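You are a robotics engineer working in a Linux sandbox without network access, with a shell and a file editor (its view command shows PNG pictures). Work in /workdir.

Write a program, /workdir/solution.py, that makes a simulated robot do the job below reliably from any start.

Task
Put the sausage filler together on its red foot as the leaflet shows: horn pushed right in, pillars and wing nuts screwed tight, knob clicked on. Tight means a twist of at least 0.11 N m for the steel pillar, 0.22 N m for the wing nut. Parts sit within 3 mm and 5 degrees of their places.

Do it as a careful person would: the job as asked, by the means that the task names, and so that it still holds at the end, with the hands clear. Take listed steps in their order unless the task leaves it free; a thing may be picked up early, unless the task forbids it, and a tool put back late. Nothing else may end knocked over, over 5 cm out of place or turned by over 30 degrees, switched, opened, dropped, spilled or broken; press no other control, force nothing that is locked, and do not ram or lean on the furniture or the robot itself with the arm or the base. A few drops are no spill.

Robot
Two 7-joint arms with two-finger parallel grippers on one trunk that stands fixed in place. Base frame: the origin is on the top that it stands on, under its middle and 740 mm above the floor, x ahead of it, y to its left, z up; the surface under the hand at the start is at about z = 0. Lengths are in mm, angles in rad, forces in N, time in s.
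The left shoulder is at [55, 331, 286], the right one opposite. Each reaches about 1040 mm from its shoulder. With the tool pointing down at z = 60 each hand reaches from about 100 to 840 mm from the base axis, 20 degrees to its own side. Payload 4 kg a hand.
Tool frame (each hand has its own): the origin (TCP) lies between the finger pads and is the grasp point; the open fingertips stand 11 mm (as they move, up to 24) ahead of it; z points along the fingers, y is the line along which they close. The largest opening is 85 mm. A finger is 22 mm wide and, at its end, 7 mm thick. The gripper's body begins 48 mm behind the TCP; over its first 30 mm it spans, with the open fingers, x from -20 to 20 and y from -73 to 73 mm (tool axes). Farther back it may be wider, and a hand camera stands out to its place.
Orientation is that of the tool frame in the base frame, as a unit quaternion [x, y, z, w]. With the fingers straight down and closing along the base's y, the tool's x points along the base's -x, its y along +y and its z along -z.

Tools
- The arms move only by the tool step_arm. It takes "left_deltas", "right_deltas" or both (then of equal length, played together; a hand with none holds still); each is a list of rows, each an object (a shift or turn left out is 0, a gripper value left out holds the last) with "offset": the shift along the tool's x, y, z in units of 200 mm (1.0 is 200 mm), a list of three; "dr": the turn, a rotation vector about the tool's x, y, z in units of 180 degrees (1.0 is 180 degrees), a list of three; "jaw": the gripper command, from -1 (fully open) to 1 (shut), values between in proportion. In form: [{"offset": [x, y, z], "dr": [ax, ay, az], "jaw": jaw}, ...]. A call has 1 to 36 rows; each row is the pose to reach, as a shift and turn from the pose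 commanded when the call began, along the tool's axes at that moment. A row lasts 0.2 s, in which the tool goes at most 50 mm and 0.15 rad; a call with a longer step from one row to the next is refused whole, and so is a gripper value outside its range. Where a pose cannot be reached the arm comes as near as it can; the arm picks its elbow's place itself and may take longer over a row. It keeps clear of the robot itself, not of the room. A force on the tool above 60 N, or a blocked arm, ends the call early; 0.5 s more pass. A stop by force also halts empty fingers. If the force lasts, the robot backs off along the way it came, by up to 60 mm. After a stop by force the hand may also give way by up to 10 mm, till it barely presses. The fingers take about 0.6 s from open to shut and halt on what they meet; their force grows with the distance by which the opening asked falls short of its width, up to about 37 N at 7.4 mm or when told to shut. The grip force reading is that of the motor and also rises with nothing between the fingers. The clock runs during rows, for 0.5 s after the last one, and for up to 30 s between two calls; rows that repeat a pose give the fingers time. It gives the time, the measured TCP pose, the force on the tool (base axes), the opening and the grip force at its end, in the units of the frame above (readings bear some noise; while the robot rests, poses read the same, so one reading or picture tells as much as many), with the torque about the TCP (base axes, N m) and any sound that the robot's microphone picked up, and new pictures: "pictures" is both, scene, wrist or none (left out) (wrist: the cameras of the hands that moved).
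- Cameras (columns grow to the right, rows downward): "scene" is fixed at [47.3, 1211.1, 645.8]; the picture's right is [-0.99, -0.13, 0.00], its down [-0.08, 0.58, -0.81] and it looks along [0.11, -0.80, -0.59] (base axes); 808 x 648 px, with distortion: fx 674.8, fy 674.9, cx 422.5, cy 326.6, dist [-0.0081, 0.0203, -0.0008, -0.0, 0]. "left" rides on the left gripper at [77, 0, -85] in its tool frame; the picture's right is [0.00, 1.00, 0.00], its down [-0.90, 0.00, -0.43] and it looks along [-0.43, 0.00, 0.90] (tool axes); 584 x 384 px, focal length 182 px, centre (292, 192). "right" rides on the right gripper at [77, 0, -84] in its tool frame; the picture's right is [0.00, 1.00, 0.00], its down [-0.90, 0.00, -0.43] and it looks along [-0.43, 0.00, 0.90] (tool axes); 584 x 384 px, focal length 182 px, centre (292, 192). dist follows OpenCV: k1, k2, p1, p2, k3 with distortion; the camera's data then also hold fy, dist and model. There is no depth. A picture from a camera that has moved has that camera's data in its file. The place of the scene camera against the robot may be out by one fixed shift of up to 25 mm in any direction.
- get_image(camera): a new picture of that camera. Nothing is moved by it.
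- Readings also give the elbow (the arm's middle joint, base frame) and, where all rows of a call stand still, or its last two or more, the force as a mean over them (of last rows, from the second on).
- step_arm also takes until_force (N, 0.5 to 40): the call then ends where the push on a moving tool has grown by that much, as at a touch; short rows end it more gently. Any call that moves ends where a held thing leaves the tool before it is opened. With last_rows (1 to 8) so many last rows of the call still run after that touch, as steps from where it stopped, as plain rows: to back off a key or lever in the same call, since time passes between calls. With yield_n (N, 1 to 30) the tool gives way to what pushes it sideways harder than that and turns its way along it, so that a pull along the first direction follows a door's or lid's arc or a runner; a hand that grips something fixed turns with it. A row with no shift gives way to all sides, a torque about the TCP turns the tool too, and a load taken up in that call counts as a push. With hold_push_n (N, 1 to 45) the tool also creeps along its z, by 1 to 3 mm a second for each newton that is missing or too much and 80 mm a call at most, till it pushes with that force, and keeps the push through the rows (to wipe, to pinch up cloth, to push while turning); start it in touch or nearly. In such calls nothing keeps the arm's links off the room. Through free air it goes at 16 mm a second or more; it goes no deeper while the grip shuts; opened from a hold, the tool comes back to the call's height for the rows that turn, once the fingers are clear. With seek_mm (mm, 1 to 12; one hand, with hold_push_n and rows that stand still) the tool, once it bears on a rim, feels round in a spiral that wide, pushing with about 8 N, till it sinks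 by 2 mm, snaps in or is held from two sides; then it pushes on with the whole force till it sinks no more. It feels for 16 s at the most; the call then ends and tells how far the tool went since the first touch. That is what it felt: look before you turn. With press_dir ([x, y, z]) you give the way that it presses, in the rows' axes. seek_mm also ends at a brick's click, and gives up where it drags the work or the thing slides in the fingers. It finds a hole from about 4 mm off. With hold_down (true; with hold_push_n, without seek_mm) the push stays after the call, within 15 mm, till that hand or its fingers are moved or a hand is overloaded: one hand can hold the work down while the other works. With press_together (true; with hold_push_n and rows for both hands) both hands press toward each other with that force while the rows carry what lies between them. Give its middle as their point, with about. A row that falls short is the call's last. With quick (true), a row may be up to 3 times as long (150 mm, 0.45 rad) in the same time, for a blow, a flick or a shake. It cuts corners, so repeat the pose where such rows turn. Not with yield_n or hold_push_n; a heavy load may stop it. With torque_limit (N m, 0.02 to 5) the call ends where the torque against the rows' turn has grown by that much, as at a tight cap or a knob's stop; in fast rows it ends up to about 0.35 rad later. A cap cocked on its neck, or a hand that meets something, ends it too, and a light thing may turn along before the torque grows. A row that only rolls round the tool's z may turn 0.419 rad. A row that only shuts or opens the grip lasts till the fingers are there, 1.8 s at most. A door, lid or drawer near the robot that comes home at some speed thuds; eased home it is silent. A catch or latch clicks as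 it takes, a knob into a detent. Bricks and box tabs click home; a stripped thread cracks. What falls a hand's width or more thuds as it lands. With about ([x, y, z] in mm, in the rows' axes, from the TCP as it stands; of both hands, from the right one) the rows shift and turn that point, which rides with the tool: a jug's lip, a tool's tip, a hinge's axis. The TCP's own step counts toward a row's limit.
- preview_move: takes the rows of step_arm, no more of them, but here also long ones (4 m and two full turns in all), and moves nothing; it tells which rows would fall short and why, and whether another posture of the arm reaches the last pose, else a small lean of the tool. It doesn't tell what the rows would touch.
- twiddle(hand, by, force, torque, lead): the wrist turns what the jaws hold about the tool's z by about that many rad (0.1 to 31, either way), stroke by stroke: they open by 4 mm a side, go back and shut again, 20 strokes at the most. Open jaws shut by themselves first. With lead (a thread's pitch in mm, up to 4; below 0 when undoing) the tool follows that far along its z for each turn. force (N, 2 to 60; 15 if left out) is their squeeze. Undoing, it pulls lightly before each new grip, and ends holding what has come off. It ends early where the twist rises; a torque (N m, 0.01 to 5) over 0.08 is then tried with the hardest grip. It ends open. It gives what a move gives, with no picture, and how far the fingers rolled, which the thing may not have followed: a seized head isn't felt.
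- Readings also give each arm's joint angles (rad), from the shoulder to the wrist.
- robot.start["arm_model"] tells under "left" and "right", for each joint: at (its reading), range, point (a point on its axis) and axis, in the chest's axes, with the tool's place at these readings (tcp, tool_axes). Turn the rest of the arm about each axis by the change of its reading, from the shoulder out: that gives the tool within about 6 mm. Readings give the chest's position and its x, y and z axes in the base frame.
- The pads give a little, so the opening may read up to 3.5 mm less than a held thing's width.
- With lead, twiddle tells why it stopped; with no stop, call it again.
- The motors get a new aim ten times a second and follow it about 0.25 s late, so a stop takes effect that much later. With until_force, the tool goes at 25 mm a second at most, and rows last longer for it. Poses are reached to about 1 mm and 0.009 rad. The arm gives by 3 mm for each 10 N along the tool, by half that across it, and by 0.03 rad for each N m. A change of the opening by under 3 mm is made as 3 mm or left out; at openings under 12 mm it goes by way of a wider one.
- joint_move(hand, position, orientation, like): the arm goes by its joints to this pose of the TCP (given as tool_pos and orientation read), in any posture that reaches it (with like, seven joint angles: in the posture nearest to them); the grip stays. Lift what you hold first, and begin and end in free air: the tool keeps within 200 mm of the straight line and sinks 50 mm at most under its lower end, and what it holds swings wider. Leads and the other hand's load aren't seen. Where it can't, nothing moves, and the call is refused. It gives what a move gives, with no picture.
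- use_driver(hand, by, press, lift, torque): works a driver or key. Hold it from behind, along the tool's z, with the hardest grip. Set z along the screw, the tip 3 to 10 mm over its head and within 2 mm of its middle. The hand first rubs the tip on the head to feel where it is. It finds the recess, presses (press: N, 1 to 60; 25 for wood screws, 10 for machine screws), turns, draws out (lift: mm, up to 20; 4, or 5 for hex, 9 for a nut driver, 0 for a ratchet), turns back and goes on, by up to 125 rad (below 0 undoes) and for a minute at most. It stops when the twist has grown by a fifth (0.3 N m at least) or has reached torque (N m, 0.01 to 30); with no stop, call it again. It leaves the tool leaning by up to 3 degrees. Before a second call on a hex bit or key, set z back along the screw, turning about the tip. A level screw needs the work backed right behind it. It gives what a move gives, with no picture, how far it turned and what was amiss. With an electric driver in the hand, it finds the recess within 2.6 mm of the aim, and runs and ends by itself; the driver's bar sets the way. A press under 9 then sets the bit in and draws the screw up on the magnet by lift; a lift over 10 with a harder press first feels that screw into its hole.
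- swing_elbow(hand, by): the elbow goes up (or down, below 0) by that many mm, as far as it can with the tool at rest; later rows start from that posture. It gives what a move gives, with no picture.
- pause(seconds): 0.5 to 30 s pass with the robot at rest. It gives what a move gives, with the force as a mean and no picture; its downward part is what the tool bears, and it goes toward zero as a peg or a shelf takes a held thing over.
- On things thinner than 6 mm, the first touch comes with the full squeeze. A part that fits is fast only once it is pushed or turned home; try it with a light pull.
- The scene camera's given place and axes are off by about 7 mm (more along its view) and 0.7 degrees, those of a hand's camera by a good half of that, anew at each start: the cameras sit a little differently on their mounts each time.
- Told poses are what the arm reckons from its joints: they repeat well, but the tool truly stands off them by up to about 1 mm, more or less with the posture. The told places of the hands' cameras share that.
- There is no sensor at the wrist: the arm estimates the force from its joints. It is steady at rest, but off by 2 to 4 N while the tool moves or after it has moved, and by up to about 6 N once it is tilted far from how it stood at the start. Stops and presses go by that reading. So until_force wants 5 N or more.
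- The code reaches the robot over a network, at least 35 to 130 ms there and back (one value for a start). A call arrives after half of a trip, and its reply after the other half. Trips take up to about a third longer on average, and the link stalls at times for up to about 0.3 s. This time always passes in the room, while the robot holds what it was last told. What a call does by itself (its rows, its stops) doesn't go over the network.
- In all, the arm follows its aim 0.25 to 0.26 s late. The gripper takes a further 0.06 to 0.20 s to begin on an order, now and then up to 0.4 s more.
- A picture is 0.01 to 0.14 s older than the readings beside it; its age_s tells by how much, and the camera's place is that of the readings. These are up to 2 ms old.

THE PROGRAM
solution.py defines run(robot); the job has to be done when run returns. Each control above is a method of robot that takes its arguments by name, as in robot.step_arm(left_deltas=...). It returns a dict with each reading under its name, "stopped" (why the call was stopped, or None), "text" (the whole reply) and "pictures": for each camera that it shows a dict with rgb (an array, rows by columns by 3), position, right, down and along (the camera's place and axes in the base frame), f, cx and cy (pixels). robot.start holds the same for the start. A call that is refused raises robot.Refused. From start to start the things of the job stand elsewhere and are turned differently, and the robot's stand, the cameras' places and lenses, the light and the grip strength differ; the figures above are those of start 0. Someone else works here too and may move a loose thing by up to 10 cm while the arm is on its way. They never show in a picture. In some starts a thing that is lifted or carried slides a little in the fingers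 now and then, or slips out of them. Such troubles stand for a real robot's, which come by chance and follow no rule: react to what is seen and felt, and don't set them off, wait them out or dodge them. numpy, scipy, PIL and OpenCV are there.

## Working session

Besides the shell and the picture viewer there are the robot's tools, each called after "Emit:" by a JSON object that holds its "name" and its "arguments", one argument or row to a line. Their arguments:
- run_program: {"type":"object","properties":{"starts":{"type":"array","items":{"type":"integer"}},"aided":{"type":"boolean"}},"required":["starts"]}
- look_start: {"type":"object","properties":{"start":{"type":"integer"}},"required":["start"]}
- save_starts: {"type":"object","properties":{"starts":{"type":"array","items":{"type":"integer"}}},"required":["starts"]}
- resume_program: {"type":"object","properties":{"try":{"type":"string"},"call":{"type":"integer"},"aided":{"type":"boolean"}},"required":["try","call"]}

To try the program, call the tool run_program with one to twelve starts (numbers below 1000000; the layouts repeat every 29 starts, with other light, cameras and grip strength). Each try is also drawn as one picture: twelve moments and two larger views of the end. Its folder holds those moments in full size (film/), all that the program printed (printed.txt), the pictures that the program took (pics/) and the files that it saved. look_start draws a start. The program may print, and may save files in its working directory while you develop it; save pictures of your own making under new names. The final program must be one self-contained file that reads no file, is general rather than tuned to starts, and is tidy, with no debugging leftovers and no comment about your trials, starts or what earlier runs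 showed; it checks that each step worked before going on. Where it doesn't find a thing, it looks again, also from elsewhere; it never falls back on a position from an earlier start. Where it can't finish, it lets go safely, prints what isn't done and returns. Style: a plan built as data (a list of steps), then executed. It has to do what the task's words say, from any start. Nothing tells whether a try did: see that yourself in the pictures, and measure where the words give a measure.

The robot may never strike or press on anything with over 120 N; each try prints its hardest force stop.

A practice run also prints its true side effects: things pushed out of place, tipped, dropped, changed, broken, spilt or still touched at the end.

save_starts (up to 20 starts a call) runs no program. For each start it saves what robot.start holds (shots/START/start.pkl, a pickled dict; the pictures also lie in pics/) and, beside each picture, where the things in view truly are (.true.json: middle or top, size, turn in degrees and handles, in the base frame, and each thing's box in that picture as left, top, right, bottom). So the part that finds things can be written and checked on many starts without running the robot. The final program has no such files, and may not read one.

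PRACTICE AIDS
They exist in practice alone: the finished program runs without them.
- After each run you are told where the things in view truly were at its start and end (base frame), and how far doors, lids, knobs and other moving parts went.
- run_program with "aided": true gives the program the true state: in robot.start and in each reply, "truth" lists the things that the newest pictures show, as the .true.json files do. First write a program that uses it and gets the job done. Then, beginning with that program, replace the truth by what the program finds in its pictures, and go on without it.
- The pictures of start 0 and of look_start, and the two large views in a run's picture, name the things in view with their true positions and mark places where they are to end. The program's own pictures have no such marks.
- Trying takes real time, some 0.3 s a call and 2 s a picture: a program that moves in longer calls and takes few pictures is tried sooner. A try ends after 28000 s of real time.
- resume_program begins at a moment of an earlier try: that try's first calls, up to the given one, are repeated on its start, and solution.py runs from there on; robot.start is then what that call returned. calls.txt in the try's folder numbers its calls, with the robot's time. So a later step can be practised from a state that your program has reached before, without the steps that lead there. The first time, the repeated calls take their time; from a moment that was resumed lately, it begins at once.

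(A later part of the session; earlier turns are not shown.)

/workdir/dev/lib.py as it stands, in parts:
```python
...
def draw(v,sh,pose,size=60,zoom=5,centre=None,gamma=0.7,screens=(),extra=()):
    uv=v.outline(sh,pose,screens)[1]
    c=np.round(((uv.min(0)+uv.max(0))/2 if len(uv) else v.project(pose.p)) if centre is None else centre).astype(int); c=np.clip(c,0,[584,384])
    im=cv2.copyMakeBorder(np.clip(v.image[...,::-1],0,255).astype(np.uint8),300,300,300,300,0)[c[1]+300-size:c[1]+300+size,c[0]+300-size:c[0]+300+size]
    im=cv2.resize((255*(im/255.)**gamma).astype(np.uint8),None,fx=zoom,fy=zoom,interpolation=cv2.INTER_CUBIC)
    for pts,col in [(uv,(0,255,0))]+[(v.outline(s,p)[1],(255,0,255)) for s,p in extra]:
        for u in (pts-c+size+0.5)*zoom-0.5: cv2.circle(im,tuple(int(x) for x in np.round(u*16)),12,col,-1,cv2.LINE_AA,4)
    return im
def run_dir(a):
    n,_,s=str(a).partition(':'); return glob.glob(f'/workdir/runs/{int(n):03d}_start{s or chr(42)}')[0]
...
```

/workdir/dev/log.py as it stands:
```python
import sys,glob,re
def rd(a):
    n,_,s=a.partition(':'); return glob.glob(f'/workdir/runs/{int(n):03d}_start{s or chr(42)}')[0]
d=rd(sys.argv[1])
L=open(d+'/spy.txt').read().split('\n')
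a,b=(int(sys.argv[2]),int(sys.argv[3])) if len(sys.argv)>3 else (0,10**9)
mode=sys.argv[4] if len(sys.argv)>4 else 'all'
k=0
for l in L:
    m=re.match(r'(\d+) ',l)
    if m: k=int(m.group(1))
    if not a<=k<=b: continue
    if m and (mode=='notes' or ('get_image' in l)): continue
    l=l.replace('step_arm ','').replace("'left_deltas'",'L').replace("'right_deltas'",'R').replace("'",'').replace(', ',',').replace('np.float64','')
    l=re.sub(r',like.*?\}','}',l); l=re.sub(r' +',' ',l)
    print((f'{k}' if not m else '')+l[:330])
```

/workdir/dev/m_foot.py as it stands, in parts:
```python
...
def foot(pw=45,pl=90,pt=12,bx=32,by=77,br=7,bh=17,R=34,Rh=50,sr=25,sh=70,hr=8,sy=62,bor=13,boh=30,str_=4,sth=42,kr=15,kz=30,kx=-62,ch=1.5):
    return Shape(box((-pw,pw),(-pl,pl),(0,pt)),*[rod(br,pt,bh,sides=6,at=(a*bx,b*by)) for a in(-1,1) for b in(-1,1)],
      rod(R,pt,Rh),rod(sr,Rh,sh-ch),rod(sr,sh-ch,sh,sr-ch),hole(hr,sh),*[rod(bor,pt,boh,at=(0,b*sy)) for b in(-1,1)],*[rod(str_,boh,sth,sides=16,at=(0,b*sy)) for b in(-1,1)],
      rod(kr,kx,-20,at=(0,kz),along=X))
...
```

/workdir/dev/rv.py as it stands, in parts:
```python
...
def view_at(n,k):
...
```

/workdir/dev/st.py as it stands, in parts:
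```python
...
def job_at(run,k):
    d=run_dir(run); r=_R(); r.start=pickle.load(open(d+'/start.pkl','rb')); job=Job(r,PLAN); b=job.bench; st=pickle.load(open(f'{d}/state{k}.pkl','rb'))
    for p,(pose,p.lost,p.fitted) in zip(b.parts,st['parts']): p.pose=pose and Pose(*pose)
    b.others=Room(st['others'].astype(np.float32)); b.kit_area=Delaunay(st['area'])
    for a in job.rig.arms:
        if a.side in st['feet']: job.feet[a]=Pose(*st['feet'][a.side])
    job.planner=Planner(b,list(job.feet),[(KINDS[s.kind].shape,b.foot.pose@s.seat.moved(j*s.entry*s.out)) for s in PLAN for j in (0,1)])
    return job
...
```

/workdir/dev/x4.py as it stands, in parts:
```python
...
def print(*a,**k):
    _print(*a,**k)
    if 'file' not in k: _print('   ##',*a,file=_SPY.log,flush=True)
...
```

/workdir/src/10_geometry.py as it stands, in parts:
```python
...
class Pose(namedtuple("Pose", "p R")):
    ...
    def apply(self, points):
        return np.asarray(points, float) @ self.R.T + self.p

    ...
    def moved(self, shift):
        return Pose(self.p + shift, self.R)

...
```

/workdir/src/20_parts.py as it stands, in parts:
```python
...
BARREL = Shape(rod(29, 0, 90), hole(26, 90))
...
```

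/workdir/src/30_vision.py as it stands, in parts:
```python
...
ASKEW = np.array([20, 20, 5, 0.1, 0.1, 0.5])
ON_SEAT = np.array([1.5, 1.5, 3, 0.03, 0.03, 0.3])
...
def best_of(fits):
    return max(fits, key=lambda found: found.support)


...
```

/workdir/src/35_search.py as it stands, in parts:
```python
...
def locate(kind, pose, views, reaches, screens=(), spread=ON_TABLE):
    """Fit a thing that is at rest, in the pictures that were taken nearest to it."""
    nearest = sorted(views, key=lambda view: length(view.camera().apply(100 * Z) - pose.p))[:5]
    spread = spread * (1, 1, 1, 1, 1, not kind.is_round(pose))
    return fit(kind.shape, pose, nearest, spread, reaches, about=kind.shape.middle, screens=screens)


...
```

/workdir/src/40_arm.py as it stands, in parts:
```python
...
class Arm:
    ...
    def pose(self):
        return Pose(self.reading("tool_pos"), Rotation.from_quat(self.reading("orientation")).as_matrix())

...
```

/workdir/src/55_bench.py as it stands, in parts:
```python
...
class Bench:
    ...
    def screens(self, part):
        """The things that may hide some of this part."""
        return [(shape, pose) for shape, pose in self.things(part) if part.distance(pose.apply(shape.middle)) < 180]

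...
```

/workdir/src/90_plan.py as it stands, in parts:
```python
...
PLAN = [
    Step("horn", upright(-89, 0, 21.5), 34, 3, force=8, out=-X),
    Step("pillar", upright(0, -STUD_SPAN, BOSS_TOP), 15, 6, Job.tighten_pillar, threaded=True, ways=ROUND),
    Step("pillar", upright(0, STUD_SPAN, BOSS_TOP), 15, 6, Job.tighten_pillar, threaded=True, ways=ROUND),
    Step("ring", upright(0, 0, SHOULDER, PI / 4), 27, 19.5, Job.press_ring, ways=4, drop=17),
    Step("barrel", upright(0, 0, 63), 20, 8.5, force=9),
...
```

```bash
cd /workdir; grep -n "ON_SEAT\|ASKEW\|ON_TABLE" src/30_vision.py src/35_search.py | head; grep -n "def locate" -A9 src/*.py; python3 dev/log.py 067:150 402 417 | grep -v "joint_move" | cut -c1-170; cd dev; cat > t1.py <<'EOF'
from rv import *
from st import job_at
job=job_at('067:150',4); b=job.bench
ks=[int(f[-8:-4]) for f in sorted(glob.glob(run_dir('067:150')+'/r04[01]*.pkl'))][:6]; print(ks)
V=[view_at('067:150',k)[0] for k in ks if 403<k<=417]
part=[p for p in b.parts if p.kind.name=='barrel'][0]; seat=b.foot.pose@PLAN[4].seat; part.pose=seat
out=[]
for name,spread,reach in (('seat',ON_SEAT,(3,2,1.5)),('askew',ASKEW,(4,3,2,1.5)),('askew6',ASKEW,(8,6,4,3,2,1.5))):
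  for h in range(0,16,5):
    f=locate(part.kind,seat.moved(h*Z),V,reach,b.screens(part),spread); print(name,h,round(f.support,2),f.pose.apply(BARREL.middle),np.degrees(np.arccos(f.pose.R[2,2])).round()); out.append(f)
f=best_of(out)
cv2.imwrite('out/a.png',np.hstack([draw(v,BARREL,f.pose,70,2) for v in V]))
EOF
python3 t1.py
```

```text
src/30_vision.py:4:ON_TABLE = np.array([20, 20, 0, 0, 0, 0.5])
src/30_vision.py:5:ASKEW = np.array([20, 20, 5, 0.1, 0.1, 0.5])
src/30_vision.py:6:ON_SEAT = np.array([1.5, 1.5, 3, 0.03, 0.03, 0.3])
src/35_search.py:10:def locate(kind, pose, views, reaches, screens=(), spread=ON_TABLE):
src/35_search.py:10:def locate(kind, pose, views, reaches, screens=(), spread=ON_TABLE):
src/35_search.py-11-    """Fit a thing that is at rest, in the pictures that were taken nearest to it."""
src/35_search.py-12-    nearest = sorted(views, key=lambda view: length(view.camera().apply(100 * Z) - pose.p))[:5]
src/35_search.py-13-    spread = spread * (1, 1, 1, 1, 1, not kind.is_round(pose))
src/35_search.py-14-    return fit(kind.shape, pose, nearest, spread, reaches, about=kind.shape.middle, screens=screens)
src/35_search.py-15-
src/35_search.py-16-
src/35_search.py-17-def sketch(kind, pose):
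src/35_search.py-18-    """The thing's tints as seen from straight above, with shade round it and in its deep holes."""
src/35_search.py-19-    half = int(length(pose.apply(kind.shape.corners)[:, :2]).max() / PIXEL) + 11
402 1444.0 {R: 17} p=[311.3,-226.6,171.6] F=[-1.7,-0.6,-1.8] T=[0.08,-0.27,0.02] w=57.5 g=43.4 q=0.23,0.21,-0.28,2.15,0.16,0.92,0.45 
402 # DROP barrel [ 310. -228.85 88.3 ]
403 1445.5 {R: 4} p=[311.6,-226.7,171.6] F=[-1.5,-0.6,1.0] T=[0.03,-0.25,-0.01] w=69.1 g=0.1 q=0.23,0.21,-0.28,2.15,0.16,0.92,0.45 
404 1446.8 {R: 1} p=[303.6,-223.8,171.7] F=[-17.9,10.7,4.2] T=[-0.04,0.19,0.1] w=5.7 g=41.9 q=0.23,0.21,-0.29,2.15,0.14,0.93,0.47 
404 ## barrel: test drop
404 # > recover 
404 # > let_go 
405 1448.6 {R: 1} p=[303.7,-223.8,171.5] F=[-1.0,0.3,0.8] T=[-0.14,-0.3,-0.16] w=69.1 g=0.1 q=0.23,0.21,-0.29,2.15,0.14,0.93,0.47 
405 # > look_round 
405 # > circle 
406 1449.7 {R: 2} p=[309.9,-228.0,217.9] F=[-1.3,-0.4,0.3] T=[-0.07,-0.2,0.03] w=69.1 g=0.1 q=0.21,0.12,-0.28,2.06,0.12,1.08,0.50 
407 1450.4 {R: 1} p=[304.2,-222.7,216.8] F=[-0.3,-1.2,-0.1] T=[0.02,-0.12,-0.05] w=69.1 g=0.1 q=0.21,0.13,-0.29,2.06,0.10,1.09,0.52 
408 1451.3 {R: 1} p=[304.0,-222.7,216.7] F=[-0.3,-1.3,0.0] T=[0.02,-0.12,-0.05] w=85.3 g=0.1 q=0.21,0.13,-0.29,2.06,0.10,1.09,0.52 
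415 1471.6 {R: 1} p=[307.4,-222.4,216.4] F=[-1.3,0.5,1.6] T=[-0.26,-0.19,-0.12] w=85.3 g=0.0 q=0.22,0.03,-0.19,2.15,0.01,0.95,0.80 
417 # fit barrel n=4 sup=0.25 moved [ 0.05 -0.38 -1.15] err [-6.02 4.75 1.85] yaw 60.8/67.0 tilt 0.5/11 z0 [55.0,156.0]
417 # fit barrel n=4 sup=0.23 moved [ 0.12 -0.18 0. ] err [-5.95 4.95 8. ] yaw 60.8/67.0 tilt 1.4/11 z0 [55.0,156.0]
417 # fit barrel n=4 sup=0.23 moved [0.05 0.26 0.36] err [-6.01 5.39 13.36] yaw 60.8/67.0 tilt 1.3/11 z0 [55.0,156.0]
417 # fit barrel n=4 sup=0.20 moved [ 0.02 -0.14 -0.45] err [-6.05 4.99 17.55] yaw 60.8/67.0 tilt 0.6/11 z0 [55.0,156.0]
417 # sightings barrel [(0.05,0.39,101,-321,32),(0.04,0.59,189,-428,42),(0.04,0.43,503,-23,29),(0.02,0.58,86,-316,29)]
417 # search barrel LOST
417 # truth {name: steel barrel,centre: [317.0,-234.0,105.0],size: [58.0,58.0,90.0],yaw: 67.0,tilt: 11,foot_top_z: [55.0,156.0]}
[410, 412, 414, 417]
seat 0 0.24 [ 310.81 -229.67  107.16] 1.0
seat 5 0.23 [ 310.4  -229.66  113.97] 1.0
seat 10 0.21 [ 310.42 -229.28  117.73] 1.0
seat 15 0.19 [ 310.83 -229.64  121.77] 0.0
askew 0 0.24 [ 310.92 -229.69  106.99] 1.0
askew 5 0.23 [ 310.55 -229.64  114.32] 2.0
askew 10 0.21 [ 310.57 -228.98  117.88] 2.0
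askew 15 0.2 [ 310.47 -229.32  120.52] 1.0
askew6 0 0.31 [ 314.38 -231.62  108.8 ] 7.0
askew6 5 0.25 [ 312.95 -230.81  112.03] 5.0
askew6 10 0.21 [ 311.25 -229.43  116.73] 2.0
askew6 15 0.21 [ 310.66 -228.99  118.87] 1.0
```

View /workdir/dev/out/a.png

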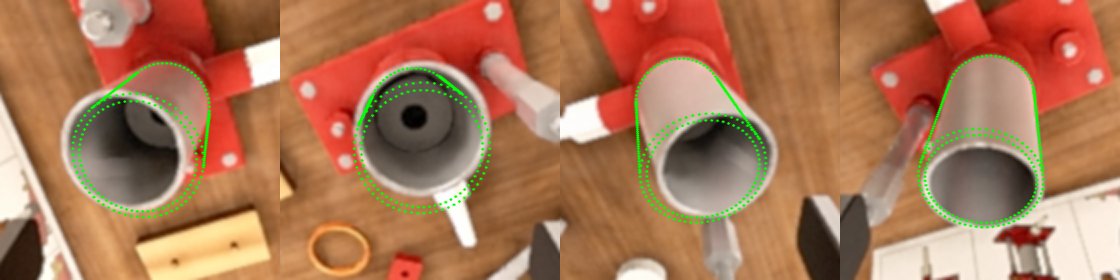

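```bash
cd /workdir; wc -l src/*.py; ls dev; ls runs 2>/dev/null | tail -5
```

```text
   19 src/00_head.py
  182 src/10_geometry.py
  133 src/20_parts.py
   38 src/25_hand.py
  165 src/30_vision.py
  113 src/35_search.py
  176 src/40_arm.py
   43 src/50_room.py
  121 src/55_bench.py
  156 src/60_moves.py
   72 src/65_airway.py
  459 src/70_job.py
   41 src/90_plan.py
 1718 total
audit.py
bench1.py
bench2.py
bench3.py
bench4.py
bench5.py
build.py
chain.py
conf.py
data.py
det.py
det2.py
detrep.py
e1.py
explore_lib.py
geo.py
go.sh
held.py
held2.py
hops.py
ins.py
lib.py
log.py
m.py
m_foot.py
m_parts.py
out
p.py
ratings.py
ringbias.py
ringend.py
ringlog.py
rv.py
sag.py
sheet.py
spy.py
st.py
ster.py
sub.py
sum.py
t.py
t1.py
t2.py
t3.py
t4.py
t5.py
t6.py
t7.py
t8.py
t9.py
vis.py
x1.py
x2.py
x3.py
x4.py
x5.py
x6.py
xlib.py
066_start126
066_start144
066_start147
067_start141
067_start150
```

```bash
cd /workdir; cat src/70_job.py
```

```text
# ------------------------------------------------------------------ moving about

OVER_PARTS, SHORT_WAY = 178.0, 150.0
HELD_FAST = np.array([2, 0.3, 0.4, 0.005, 0.03, 0.02])
HELD_LOOSELY = np.array([5, 0.3, 5, 0.005, 0.2, 0.02])


@dataclass
class Cargo:
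    """A part in the fingers, with its pose in the tool's axes."""

    part: Part
    grip: Grip
    held: Pose


class Hands:
    """Looks, takes and carries, with one arm at a time while the other waits at the side."""

    def __init__(self, rig, bench):
        self.rig, self.bench = rig, bench
        self.arm = self.cargo = None
        self.feet = {}

    def bulk(self):
        """Points on the hand and on what it holds, in the tool's axes."""
        if not self.cargo:
            return hand_points(WIDEST)
        return np.vstack([hand_points(self.cargo.grip.opening), self.cargo.held.apply(self.cargo.part.kind.shape.edges[:, :3])])

    def free_level(self, poses, floor):
        """The lowest height at which the hand and what it holds clear the floor and all things at these poses."""
        room, points = self.bench.room(self.cargo and self.cargo.part), self.bulk()
        lack = max(max(room.overlap(placed, 20) + 25, floor - placed[:, 2].min())
                   for placed in (pose.apply(points) for pose in poses))
        return min(HIGH + 20, poses[0].p[2] + lack)

    def fly(self, goal, floor):
        """Go to the pose, or as low over it as is free."""
        arm, height = self.arm, goal.p[2] if self.cargo else HIGH - 70
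        level = self.free_level(arm.way(arm.pose.at_height(height), goal.at_height(height)), floor)
        start = min(level + arm.sag, HIGH + 20)
        if arm.pose.p[2] < start - 5:
            arm.rise(start)
        if not self.cargo and arm.opening < WIDEST - 2:
            arm.grip(WIDEST)
        arm.swing(goal.at_height(max(level, goal.p[2])))

    def fly_over(self, goal):
        """Fly with the empty hand above all loose parts, and on a long way also above tall things that are not charted."""
        if length((goal.p - self.arm.pose.p)[:2]) > SHORT_WAY:
            self.fly(goal, TALLEST)
            if self.arm.pose.p[2] < goal.p[2] + 15:
                return
        self.fly(goal, OVER_PARTS)

    def descend(self, goal):
        """Go straight down to the pose, on guard for a touch."""
        if self.arm.feel(goal.moved(4 * Z), 9, pace=5):
            raise Obstacle(f"something is in the way at {self.arm.pose.p.round()}")
        self.arm.move(goal)

    def park(self):
        arm = self.arm
        self.fly_over(arm.perch(arm.shoulder + 570 * heading(1.2 * arm.outward)).moved(40 * Z))

    def use(self, arm):
        if self.arm not in (None, arm):
            self.park()
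        self.arm = arm

    def sweep(self, arm, shift):
        """Pictures from a zigzag along this arm's half of the table."""
        self.use(arm)
        views = []
        for k, y in enumerate(np.arange(-30, 900, 60)):
            go = arm.move if k % 5 else self.fly_over
            go(Pose(np.array([310 + shift + 25 * (-1) ** k, arm.outward * y, HIGH + 10]),
                    pointing_down(arm.outward * PI / 2, -max(0, y - 600) / 600)))
            views.append(arm.look())
        return views

    def circle(self, arm, point):
        """Pictures from four sides, with the hand as low over the point as is safe."""
        self.use(arm)
        poses = [arm.perch(point, roll) for roll in (-2.3, -0.8, 0.8, 2.3)]
        level, views = self.free_level(poses, OVER_PARTS), []
        for pose in poses:
            self.fly_over(pose.at_height(level))
            views.append(arm.look())
        return views

    def check_place(self, part, view, least=SEEN):
        before = part.middle
        shown = self.bench.confirm(part, [view], least)
        part.lost |= part.distance(before) > 8
        if part.lost:
            raise Trouble(f"the {part.kind.name} is not where it was")
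        return shown

    def glance(self, wanted, least=SEEN):
        """See that this part and the tall ones near the hand still stand where they did; tells how well it shows."""
        view = self.arm.look()
        for part in self.bench.loose(wanted):
            corners = part.pose.apply(part.kind.shape.corners)
            if corners[:, 2].max() > 40 and part.distance(view.tool.p) < 180 and view.shows(corners).mean() > 0.9:
                self.check_place(part, view)
        return self.check_place(wanted, view, least)

    def take(self, move):
        arm, part, pinch = move.arm, move.part, move.grip.pinch
        self.use(arm)
        self.fly_over(move.start @ move.grip.tool)
        part.pose = move.start
        shown = self.glance(part)
        arm.move((part.pose @ move.grip.tool).at_height(arm.pose.p[2]), move.grip.opening)
        self.descend((part.pose @ move.grip.tool).moved(45 * Z))
        self.glance(part, max(SEEN, shown / 2))
        try:
            self.descend(part.pose @ move.grip.tool)
            arm.grip(pinch.squeeze)
            if abs(arm.opening - pinch.width) > 3:
                raise Trouble(f"the grip on the {part.kind.name} reads {arm.opening} mm")
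        except Trouble:
            self.bench.give_up(part)
            raise
        meant, actual = move.grip.tool.inverse(), arm.pose.inverse() @ part.pose
        slide = (actual.apply(pinch.point) - meant.apply(pinch.point)) * (1, 0, 1)
        held = meant.nudged(np.r_[slide, turn_of(actual.R @ meant.R.T) * Y], np.array(pinch.point))
        self.cargo = Cargo(part, move.grip, held)

    def holds(self):
        pinch = self.cargo and self.cargo.grip.pinch
        return pinch and self.arm.opening > max(pinch.squeeze + 1.2, pinch.width / 2)

    def see_cargo(self):
        """Find how the part sits in the fingers, in which it may have slid; tells whether it shows."""
        view, cargo = self.arm.look(), self.cargo

        def from_guess(drop, spread=HELD_LOOSELY):
            return fit(cargo.part.kind.shape, (view.tool @ cargo.held).moved(-drop * Z), [view], spread,
                       (4, 3, 2, 1.5, 1.5), view.tool.R, cargo.grip.pinch.point)

        fast, slid = from_guess(0, HELD_FAST), best_of(map(from_guess, (0, 5, 10)))
        seen = slid if slid.support > max(CLEARLY_SEEN, 1.35 * fast.support) else fast
        if seen.support > SEEN:
            cargo.held = view.tool.inverse() @ seen.pose
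        return best_of([fast, slid]).support > SEEN

    def carry_over(self, pose):
        """Bring the part over this pose by the way on which it would fall least far."""
        arm = self.arm
        airway = Airway(arm, self.bulk(), arm.pose, pose @ self.cargo.held.inverse())
        first, second = airway.lowest(self.bench, self.cargo.part)
        arm.follow([first[0].at_height(max(first[0].p[2], arm.pose.p[2])), *first[1:]])
        self.fly(second[0], OVER_TABLE)
        arm.follow(second)
        if not self.holds():
            raise Trouble("the fingers are empty")

    def let_go(self, pose):
        self.arm.grip(self.cargo.grip.opening)
        self.cargo.part.pose, self.cargo = pose, None

    def set_down(self, pose):
        """Lower the part till it touches, and let go; it counts as lost if it did not come down as meant."""
        arm, cargo = self.arm, self.cargo
        self.carry_over(pose)
        early = arm.feel(pose.moved(16 * Z) @ cargo.held.inverse(), 9, pace=5)
        cargo.part.lost = early or not self.see_cargo()
        if not early:
            arm.feel(pose.moved(-30 * Z) @ cargo.held.inverse(), 5)
        self.let_go(pose)
        if cargo.part.lost:
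            raise Trouble(f"the {cargo.part.kind.name} did not come down as meant")


# ------------------------------------------------------------------ fitting

PITCH, CATCH_TURN = 1.25, 3.0
ATTEMPTS = 12
SPIRAL = [0.72 * np.sqrt(k) * heading(2.4 * k) for k in range(1, 50)]
HOPS = [0.012 * Z, -0.012 * Z, *SPIRAL[:16], 0.024 * Z, -0.024 * Z, *SPIRAL[16:]]  # two shifts and a turn


class Job(Hands):
    def __init__(self, robot, plan):
        rig = Rig(robot)
        shoulders = [arm.shoulder for arm in rig.arms]
        super().__init__(rig, Bench([step.kind for step in plan], rig.readings["chest position"], shoulders))
        self.plan, self.planner, self.missing, self.doubts = plan, None, [], []

    def get_bearings(self):
        """Find the foot, true up the hands' cameras on it, find the parts and chart all else."""
        bench, foot = self.bench, self.bench.foot
        for self.arm in reversed(self.rig.arms):
            self.park()
        for shift in (0, -40, 40):
            sweeps = {arm: self.sweep(arm, shift) for arm in self.rig.arms}
            views = sum(sweeps.values(), [])
            bench.search(Overview(views, (310, 0), (200, 760)), [foot])
            if not foot.lost:
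                break
        else:
            raise Trouble("the foot is not to be seen")
        bench.chart(sweeps.values())
        for arm in reversed(self.rig.arms):
            if foot.distance(arm.shoulder) < 700:
                near = [view for view in sweeps[arm] if foot.distance(view.camera().p) < 200]
                foot.pose = self.feet[arm] = fit(FOOT, foot.pose, self.circle(arm, foot.pose.p) + near, ON_TABLE,
                                                 (12, 8, 6, 4, 3, 2, 1.5, 1.5), lens=arm.lens).pose
        bench.search(self.kit_overview(views), bench.parts)
        bench.chart(sweeps.values())
        assembly = [(KINDS[step.kind].shape, foot.pose @ step.seat.moved(k * step.entry * step.out))
                    for step in self.plan for k in (0, 1)]
        self.planner = Planner(bench, list(self.feet), assembly)

    def kit_overview(self, views):
        foot = self.bench.foot
        return Overview([view for view in views if foot.distance(view.camera().p) < 620], (280, foot.pose.p[1]), (300, 450))

    def look_round(self, point, step=None):
        """Check the things near the point, and look for those that are lost there and on the step's seat."""
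        arm = min(self.feet, key=lambda arm: length((arm.perch(point).p - point)[:2]) + 20 * (arm is not self.arm))
        bench, views = self.bench, self.circle(arm, point)
        for part in bench.parts[1:]:
            if step and part.lost and part.pose and part.kind.name == step.kind and step.out is Z:
                seat = self.feet[arm] @ step.seat
                if part.distance(seat.p) < 30:
                    bench.seek_on_seat(part, seat, step.entry, views)
            elif not part.lost and not part.fitted and part.distance(point) < 150:
                bench.confirm(part, views)
        bench.search(Overview(views, point, (230, 230), bench.things()), bench.parts, strayed=True)

    def recover(self, step):
        """After trouble: put down what the hand holds, and look where things have gone."""
        place, dropped = self.arm.pose.p, self.cargo and not self.holds()
        if dropped:
            self.cargo.part.lost = True
            self.let_go(self.bench.landing(self.cargo.part, self.arm.pose @ self.cargo.held))
        elif self.cargo:
            self.see_cargo()
            self.set_down(self.planner.spot_for(self.arm, self.cargo))
        else:
            self.arm.grip(max(self.arm.opening, min(self.arm.opening + 12, 40)))
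        self.look_round(place, step if dropped and not step.drop else None)
        for part in self.bench.parts:
            if part.lost and part.pose and part.distance(place) > 100:
                self.look_round(part.middle)
            part.pose = None if part.lost else part.pose

    def look_everywhere(self, shift, least):
        bench, views = self.bench, sum((self.sweep(arm, shift) for arm in self.feet), [])
        overview = Overview(views, (300, bench.foot.pose.p[1]), (360, 700), bench.things())
        bench.search(overview, bench.parts, strayed=True, least=least)

    def find(self, name):
        """Sweep the table anew for parts that have gone missing; there has to be a loose one of this kind."""
        bench = self.bench

        def at_hand():
            return any(part.kind.name == name for part in bench.loose())

        for shift, least in ((-40, LIKELY), (40, LIKELY / 2)):
            if not at_hand() or any(part.lost and part not in self.missing for part in bench.parts[2:]):
                self.look_everywhere(shift, least)
        self.missing = [part for part in bench.parts if part.lost]
        if not at_hand():
            bench.letdowns.clear()
            raise Trouble(f"no loose {name} is to be seen")

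    def insert(self, step, seat):
        """Feel the part into its seat, and step aside a little wherever it catches."""
        arm, out, across = self.arm, self.feet[self.arm].R @ step.out, self.feet[self.arm].R[:, 1]
        self.carry_over(seat.moved(step.entry * out))
        self.descend(seat.moved(step.entry * out + 14 * Z) @ self.cargo.held.inverse())
        if not self.see_cargo():
            raise Trouble(f"the {step.kind} does not show in the fingers")
        to_tool = self.cargo.held.inverse()
        if step.threaded and -to_tool.R[2, 2] < np.cos(0.1):
            raise Trouble(f"the {step.kind} sits askew in the fingers")
        aim, centre, gap, hops, rim = seat, seat, step.entry, iter(HOPS), 0
        for lift in (8, 4):
            arm.move(aim.moved(gap * out + lift * Z) @ to_tool)
        while True:
            arm.move(aim.moved(gap * out) @ to_tool)
            for force in (step.force, 2.5 * step.force):
                arm.feel(aim.moved(-3 * out) @ to_tool, force)
                short = ((arm.pose @ self.cargo.held).p - seat.p) @ out
                if not step.proud < short < step.snug:
                    break
            rim = max(rim, short)
            if short < max(step.proud, rim - 2.5) and self.catch_thread() if step.threaded else short < step.proud:
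                return
            if short < gap - 15:
                centre, hops, rim = aim, iter(HOPS), short
            gap, hop = max(rim, step.proud) + 4, next(hops, None)
            arm.move(arm.pose.moved(((step.entry if hop is None else gap) + 4 - short) * out))
            if hop is None:
                raise Trouble(f"the {step.kind} does not go in")
            aim = centre.nudged(np.r_[hop[0] * across + hop[1] * np.cross(across, out), hop[2] * out])
            arm.move(aim.moved((gap + 4) * out) @ to_tool)

    def catch_thread(self):
        """Give the part its first half turn under a light push; tells whether it then holds a pull."""
        arm, foot_of_part = self.arm, self.cargo.held.p
        arm.play(line(arm.pose, arm.pose.nudged(np.r_[0, 0, 0, -CATCH_TURN * Z], foot_of_part), about=foot_of_part), hold_push_n=8)
        pressed = arm.pose
        arm.feel(pressed.moved(7 * Z), 18, pace=1.5)
        return arm.pose.p[2] < pressed.p[2] + 1.0

    def tighten_pillar(self, part, grip):
        self.arm.move(Pose((part.pose @ grip.tool).p + 3 * Z, pointing_down(self.arm.pose.yaw)))
        for _ in range(5):
            reply = self.rig.call("twiddle", hand=self.arm.side, by=28, force=20, torque=0.3, lead=PITCH)
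            if "rose to the torque" in reply["text"] and reply["fingers rolled"] < 0.06:
                return
        raise Trouble("the pillar does not come tight")

    def tighten_nut(self, part, grip):
        """Half turns with a wide new grip for each, till the wings force the fingers apart, which takes 0.4 N m."""
        arm = self.arm
        for stroke in range(14):
            arm.grip(48)
            arm.spin(PI)
            arm.move(Pose((part.pose @ grip.tool).p + max(0, 5 - stroke * PITCH / 2) * Z, pointing_down(arm.pose.yaw)))
            arm.grip(0)
            snug, halfway, wary = arm.opening, arm.pose.yaw - PI / 2, stroke > 7
            if abs(snug - grip.pinch.width) > 2:
                raise Trouble("the wings are not between the fingers")
            for _ in range(30):
                left = PI / 2 + wrap(arm.pose.yaw - halfway)
                if left < 0.06:
                    break
                wary |= arm.spin(-0.12 if wary else -left, torque_limit=0.45)
                if arm.opening > snug + 0.8:
                    part.pose = upright(*part.pose.p, arm.pose.yaw)
                    return arm.grip(grip.opening)
        raise Trouble("the wing nut does not come tight")

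    def press_ring(self, part, _):
        """Push it down the spigot with a fingertip on either side, first on the line along which it was held."""
        arm = self.arm
        held = arm.pose.yaw - wrap(arm.pose.yaw - self.feet[arm].yaw - PI / 4, PI / 2)
        across = held + np.copysign(PI / 2, wrap(arm.perch(part.pose.p).yaw - held))
        for force, yaw in product((9, 16), (held, across)):
            down = Pose(part.pose.apply(RING.corners.max(0) * Z) + fingertip(55) * Z, pointing_down(yaw))
            self.fly_over(down)
            arm.move(down.at_height(arm.pose.p[2]), 46)
            self.descend(down.moved(26 * Z))
            arm.feel(down, 6)
            for opening in (46, 51, 55):
                arm.play([down.at_height(arm.pose.p[2])] * 6, opening, hold_push_n=force)
            short = arm.pose.p[2] - down.p[2]
            arm.grip(66)
            if short < -6.5:
                raise Trouble("the ring is not to be felt on the spigot")
            if short < 2:
                return
        raise Trouble("the ring does not go down the spigot")

    def press_knob(self, part, _):
        arm = self.arm
        over = Pose(part.pose.apply(KNOB.corners.max(0) * Z) + (fingertip(0) + 5) * Z, pointing_down(arm.pose.yaw))
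        arm.move(arm.pose.at_height(over.p[2] + 20))
        arm.move(over.moved(20 * Z), 0)
        self.descend(over)
        for push in (12, 24, 36, 45):
            arm.play([arm.pose] * 6, hold_push_n=push)
            if self.rig.snaps:
                return
        raise Trouble("the knob does not click")

    def shows_in_place(self, part):
        """Whether the part is seen where it belongs, from more sides if the first picture leaves doubt."""
        arm = self.arm
        arm.rise(max(arm.pose.p[2] + 30, self.free_level([arm.pose], 0)))
        arm.grip(WIDEST)
        for look in (lambda: [arm.look()], lambda: self.circle(arm, part.middle)):
            seen = locate(part.kind, part.pose, look(), (6, 4, 2.5, 1.5, 1.5), self.bench.screens(part), ON_SEAT)
            if seen.support > FAIRLY_SEEN and length(seen.pose.apply(part.kind.shape.middle) - part.middle) < 4:
                return True
        return False

    def follow_up(self, part, doubt):
        """After a failed check: fit the part anew if it lies on the table, else leave it and note the doubt."""
        seat = part.pose
        part.fitted, part.lost = False, True
        self.look_round(seat.p)
        if part.lost:
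            self.look_everywhere(-40, LIKELY)
        if not part.lost:
            raise doubt
        part.pose, part.fitted, part.lost = seat, True, False
        self.doubts.append(str(doubt))

    def carry_out(self, step):
        """Make the next move for this step; tells whether it was the one that fits the part."""
        self.find(step.kind)
        move = self.planner.next_move(step)
        setbacks, self.rig.snaps = self.planner.setbacks, 0
        setbacks[move.part, move.arm, id(move.grip)] += 0.5
        try:
            self.take(move)
        except Hindrance:
            setbacks[move.part, move.arm] += EXTRA_MOVE
            raise
        except Obstacle:
            setbacks[move.part, move.arm, id(move.grip)] += EXTRA_MOVE
            raise
        if not move.fits:
            self.set_down(move.end)
            return False
        seat = self.feet[self.arm] @ self.bench.foot.pose.inverse() @ move.end
        try:
            self.insert(step, seat)
        except Trouble:
            fell_on_seat = not self.holds() and length(((self.arm.pose @ self.cargo.held).p - seat.p)[:2]) < 15
            if not (step.drop and fell_on_seat):
                raise
        self.let_go(upright(*seat.p, (self.arm.pose @ self.cargo.held).yaw))
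        move.part.fitted = True
        try:
            if step.secure:
                step.secure(self, move.part, move.grip)
            if not self.shows_in_place(move.part):
                raise Trouble(f"the {step.kind} does not show in its place")
        except Trouble as doubt:
            self.follow_up(move.part, doubt)
        return True

    def do(self, step):
        troubles, upset = 0, False
        for _ in range(3 * ATTEMPTS):
            try:
                if upset:
                    self.recover(step)
                    upset = False
                if self.carry_out(step):
                    return
            except Trouble as trouble:
                print(f"{step.kind}: {trouble}")
                troubles, upset = troubles + 1, True
                if troubles == ATTEMPTS:
                    break
        raise Trouble(f"the {step.kind} could not be fitted")

    def withdraw(self):
        """Put down whatever the hand still holds, and take it out of the way."""
        with suppress(Trouble):
            if self.holds():
                self.set_down(self.planner.spot_for(self.arm, self.cargo))
        with suppress(Trouble):
            if self.holds():
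                self.arm.feel(self.arm.pose.at_height(0), 5, pace=5)
                self.let_go(self.arm.pose @ self.cargo.held)
        with suppress(Trouble):
            if self.arm:
                self.park()
```

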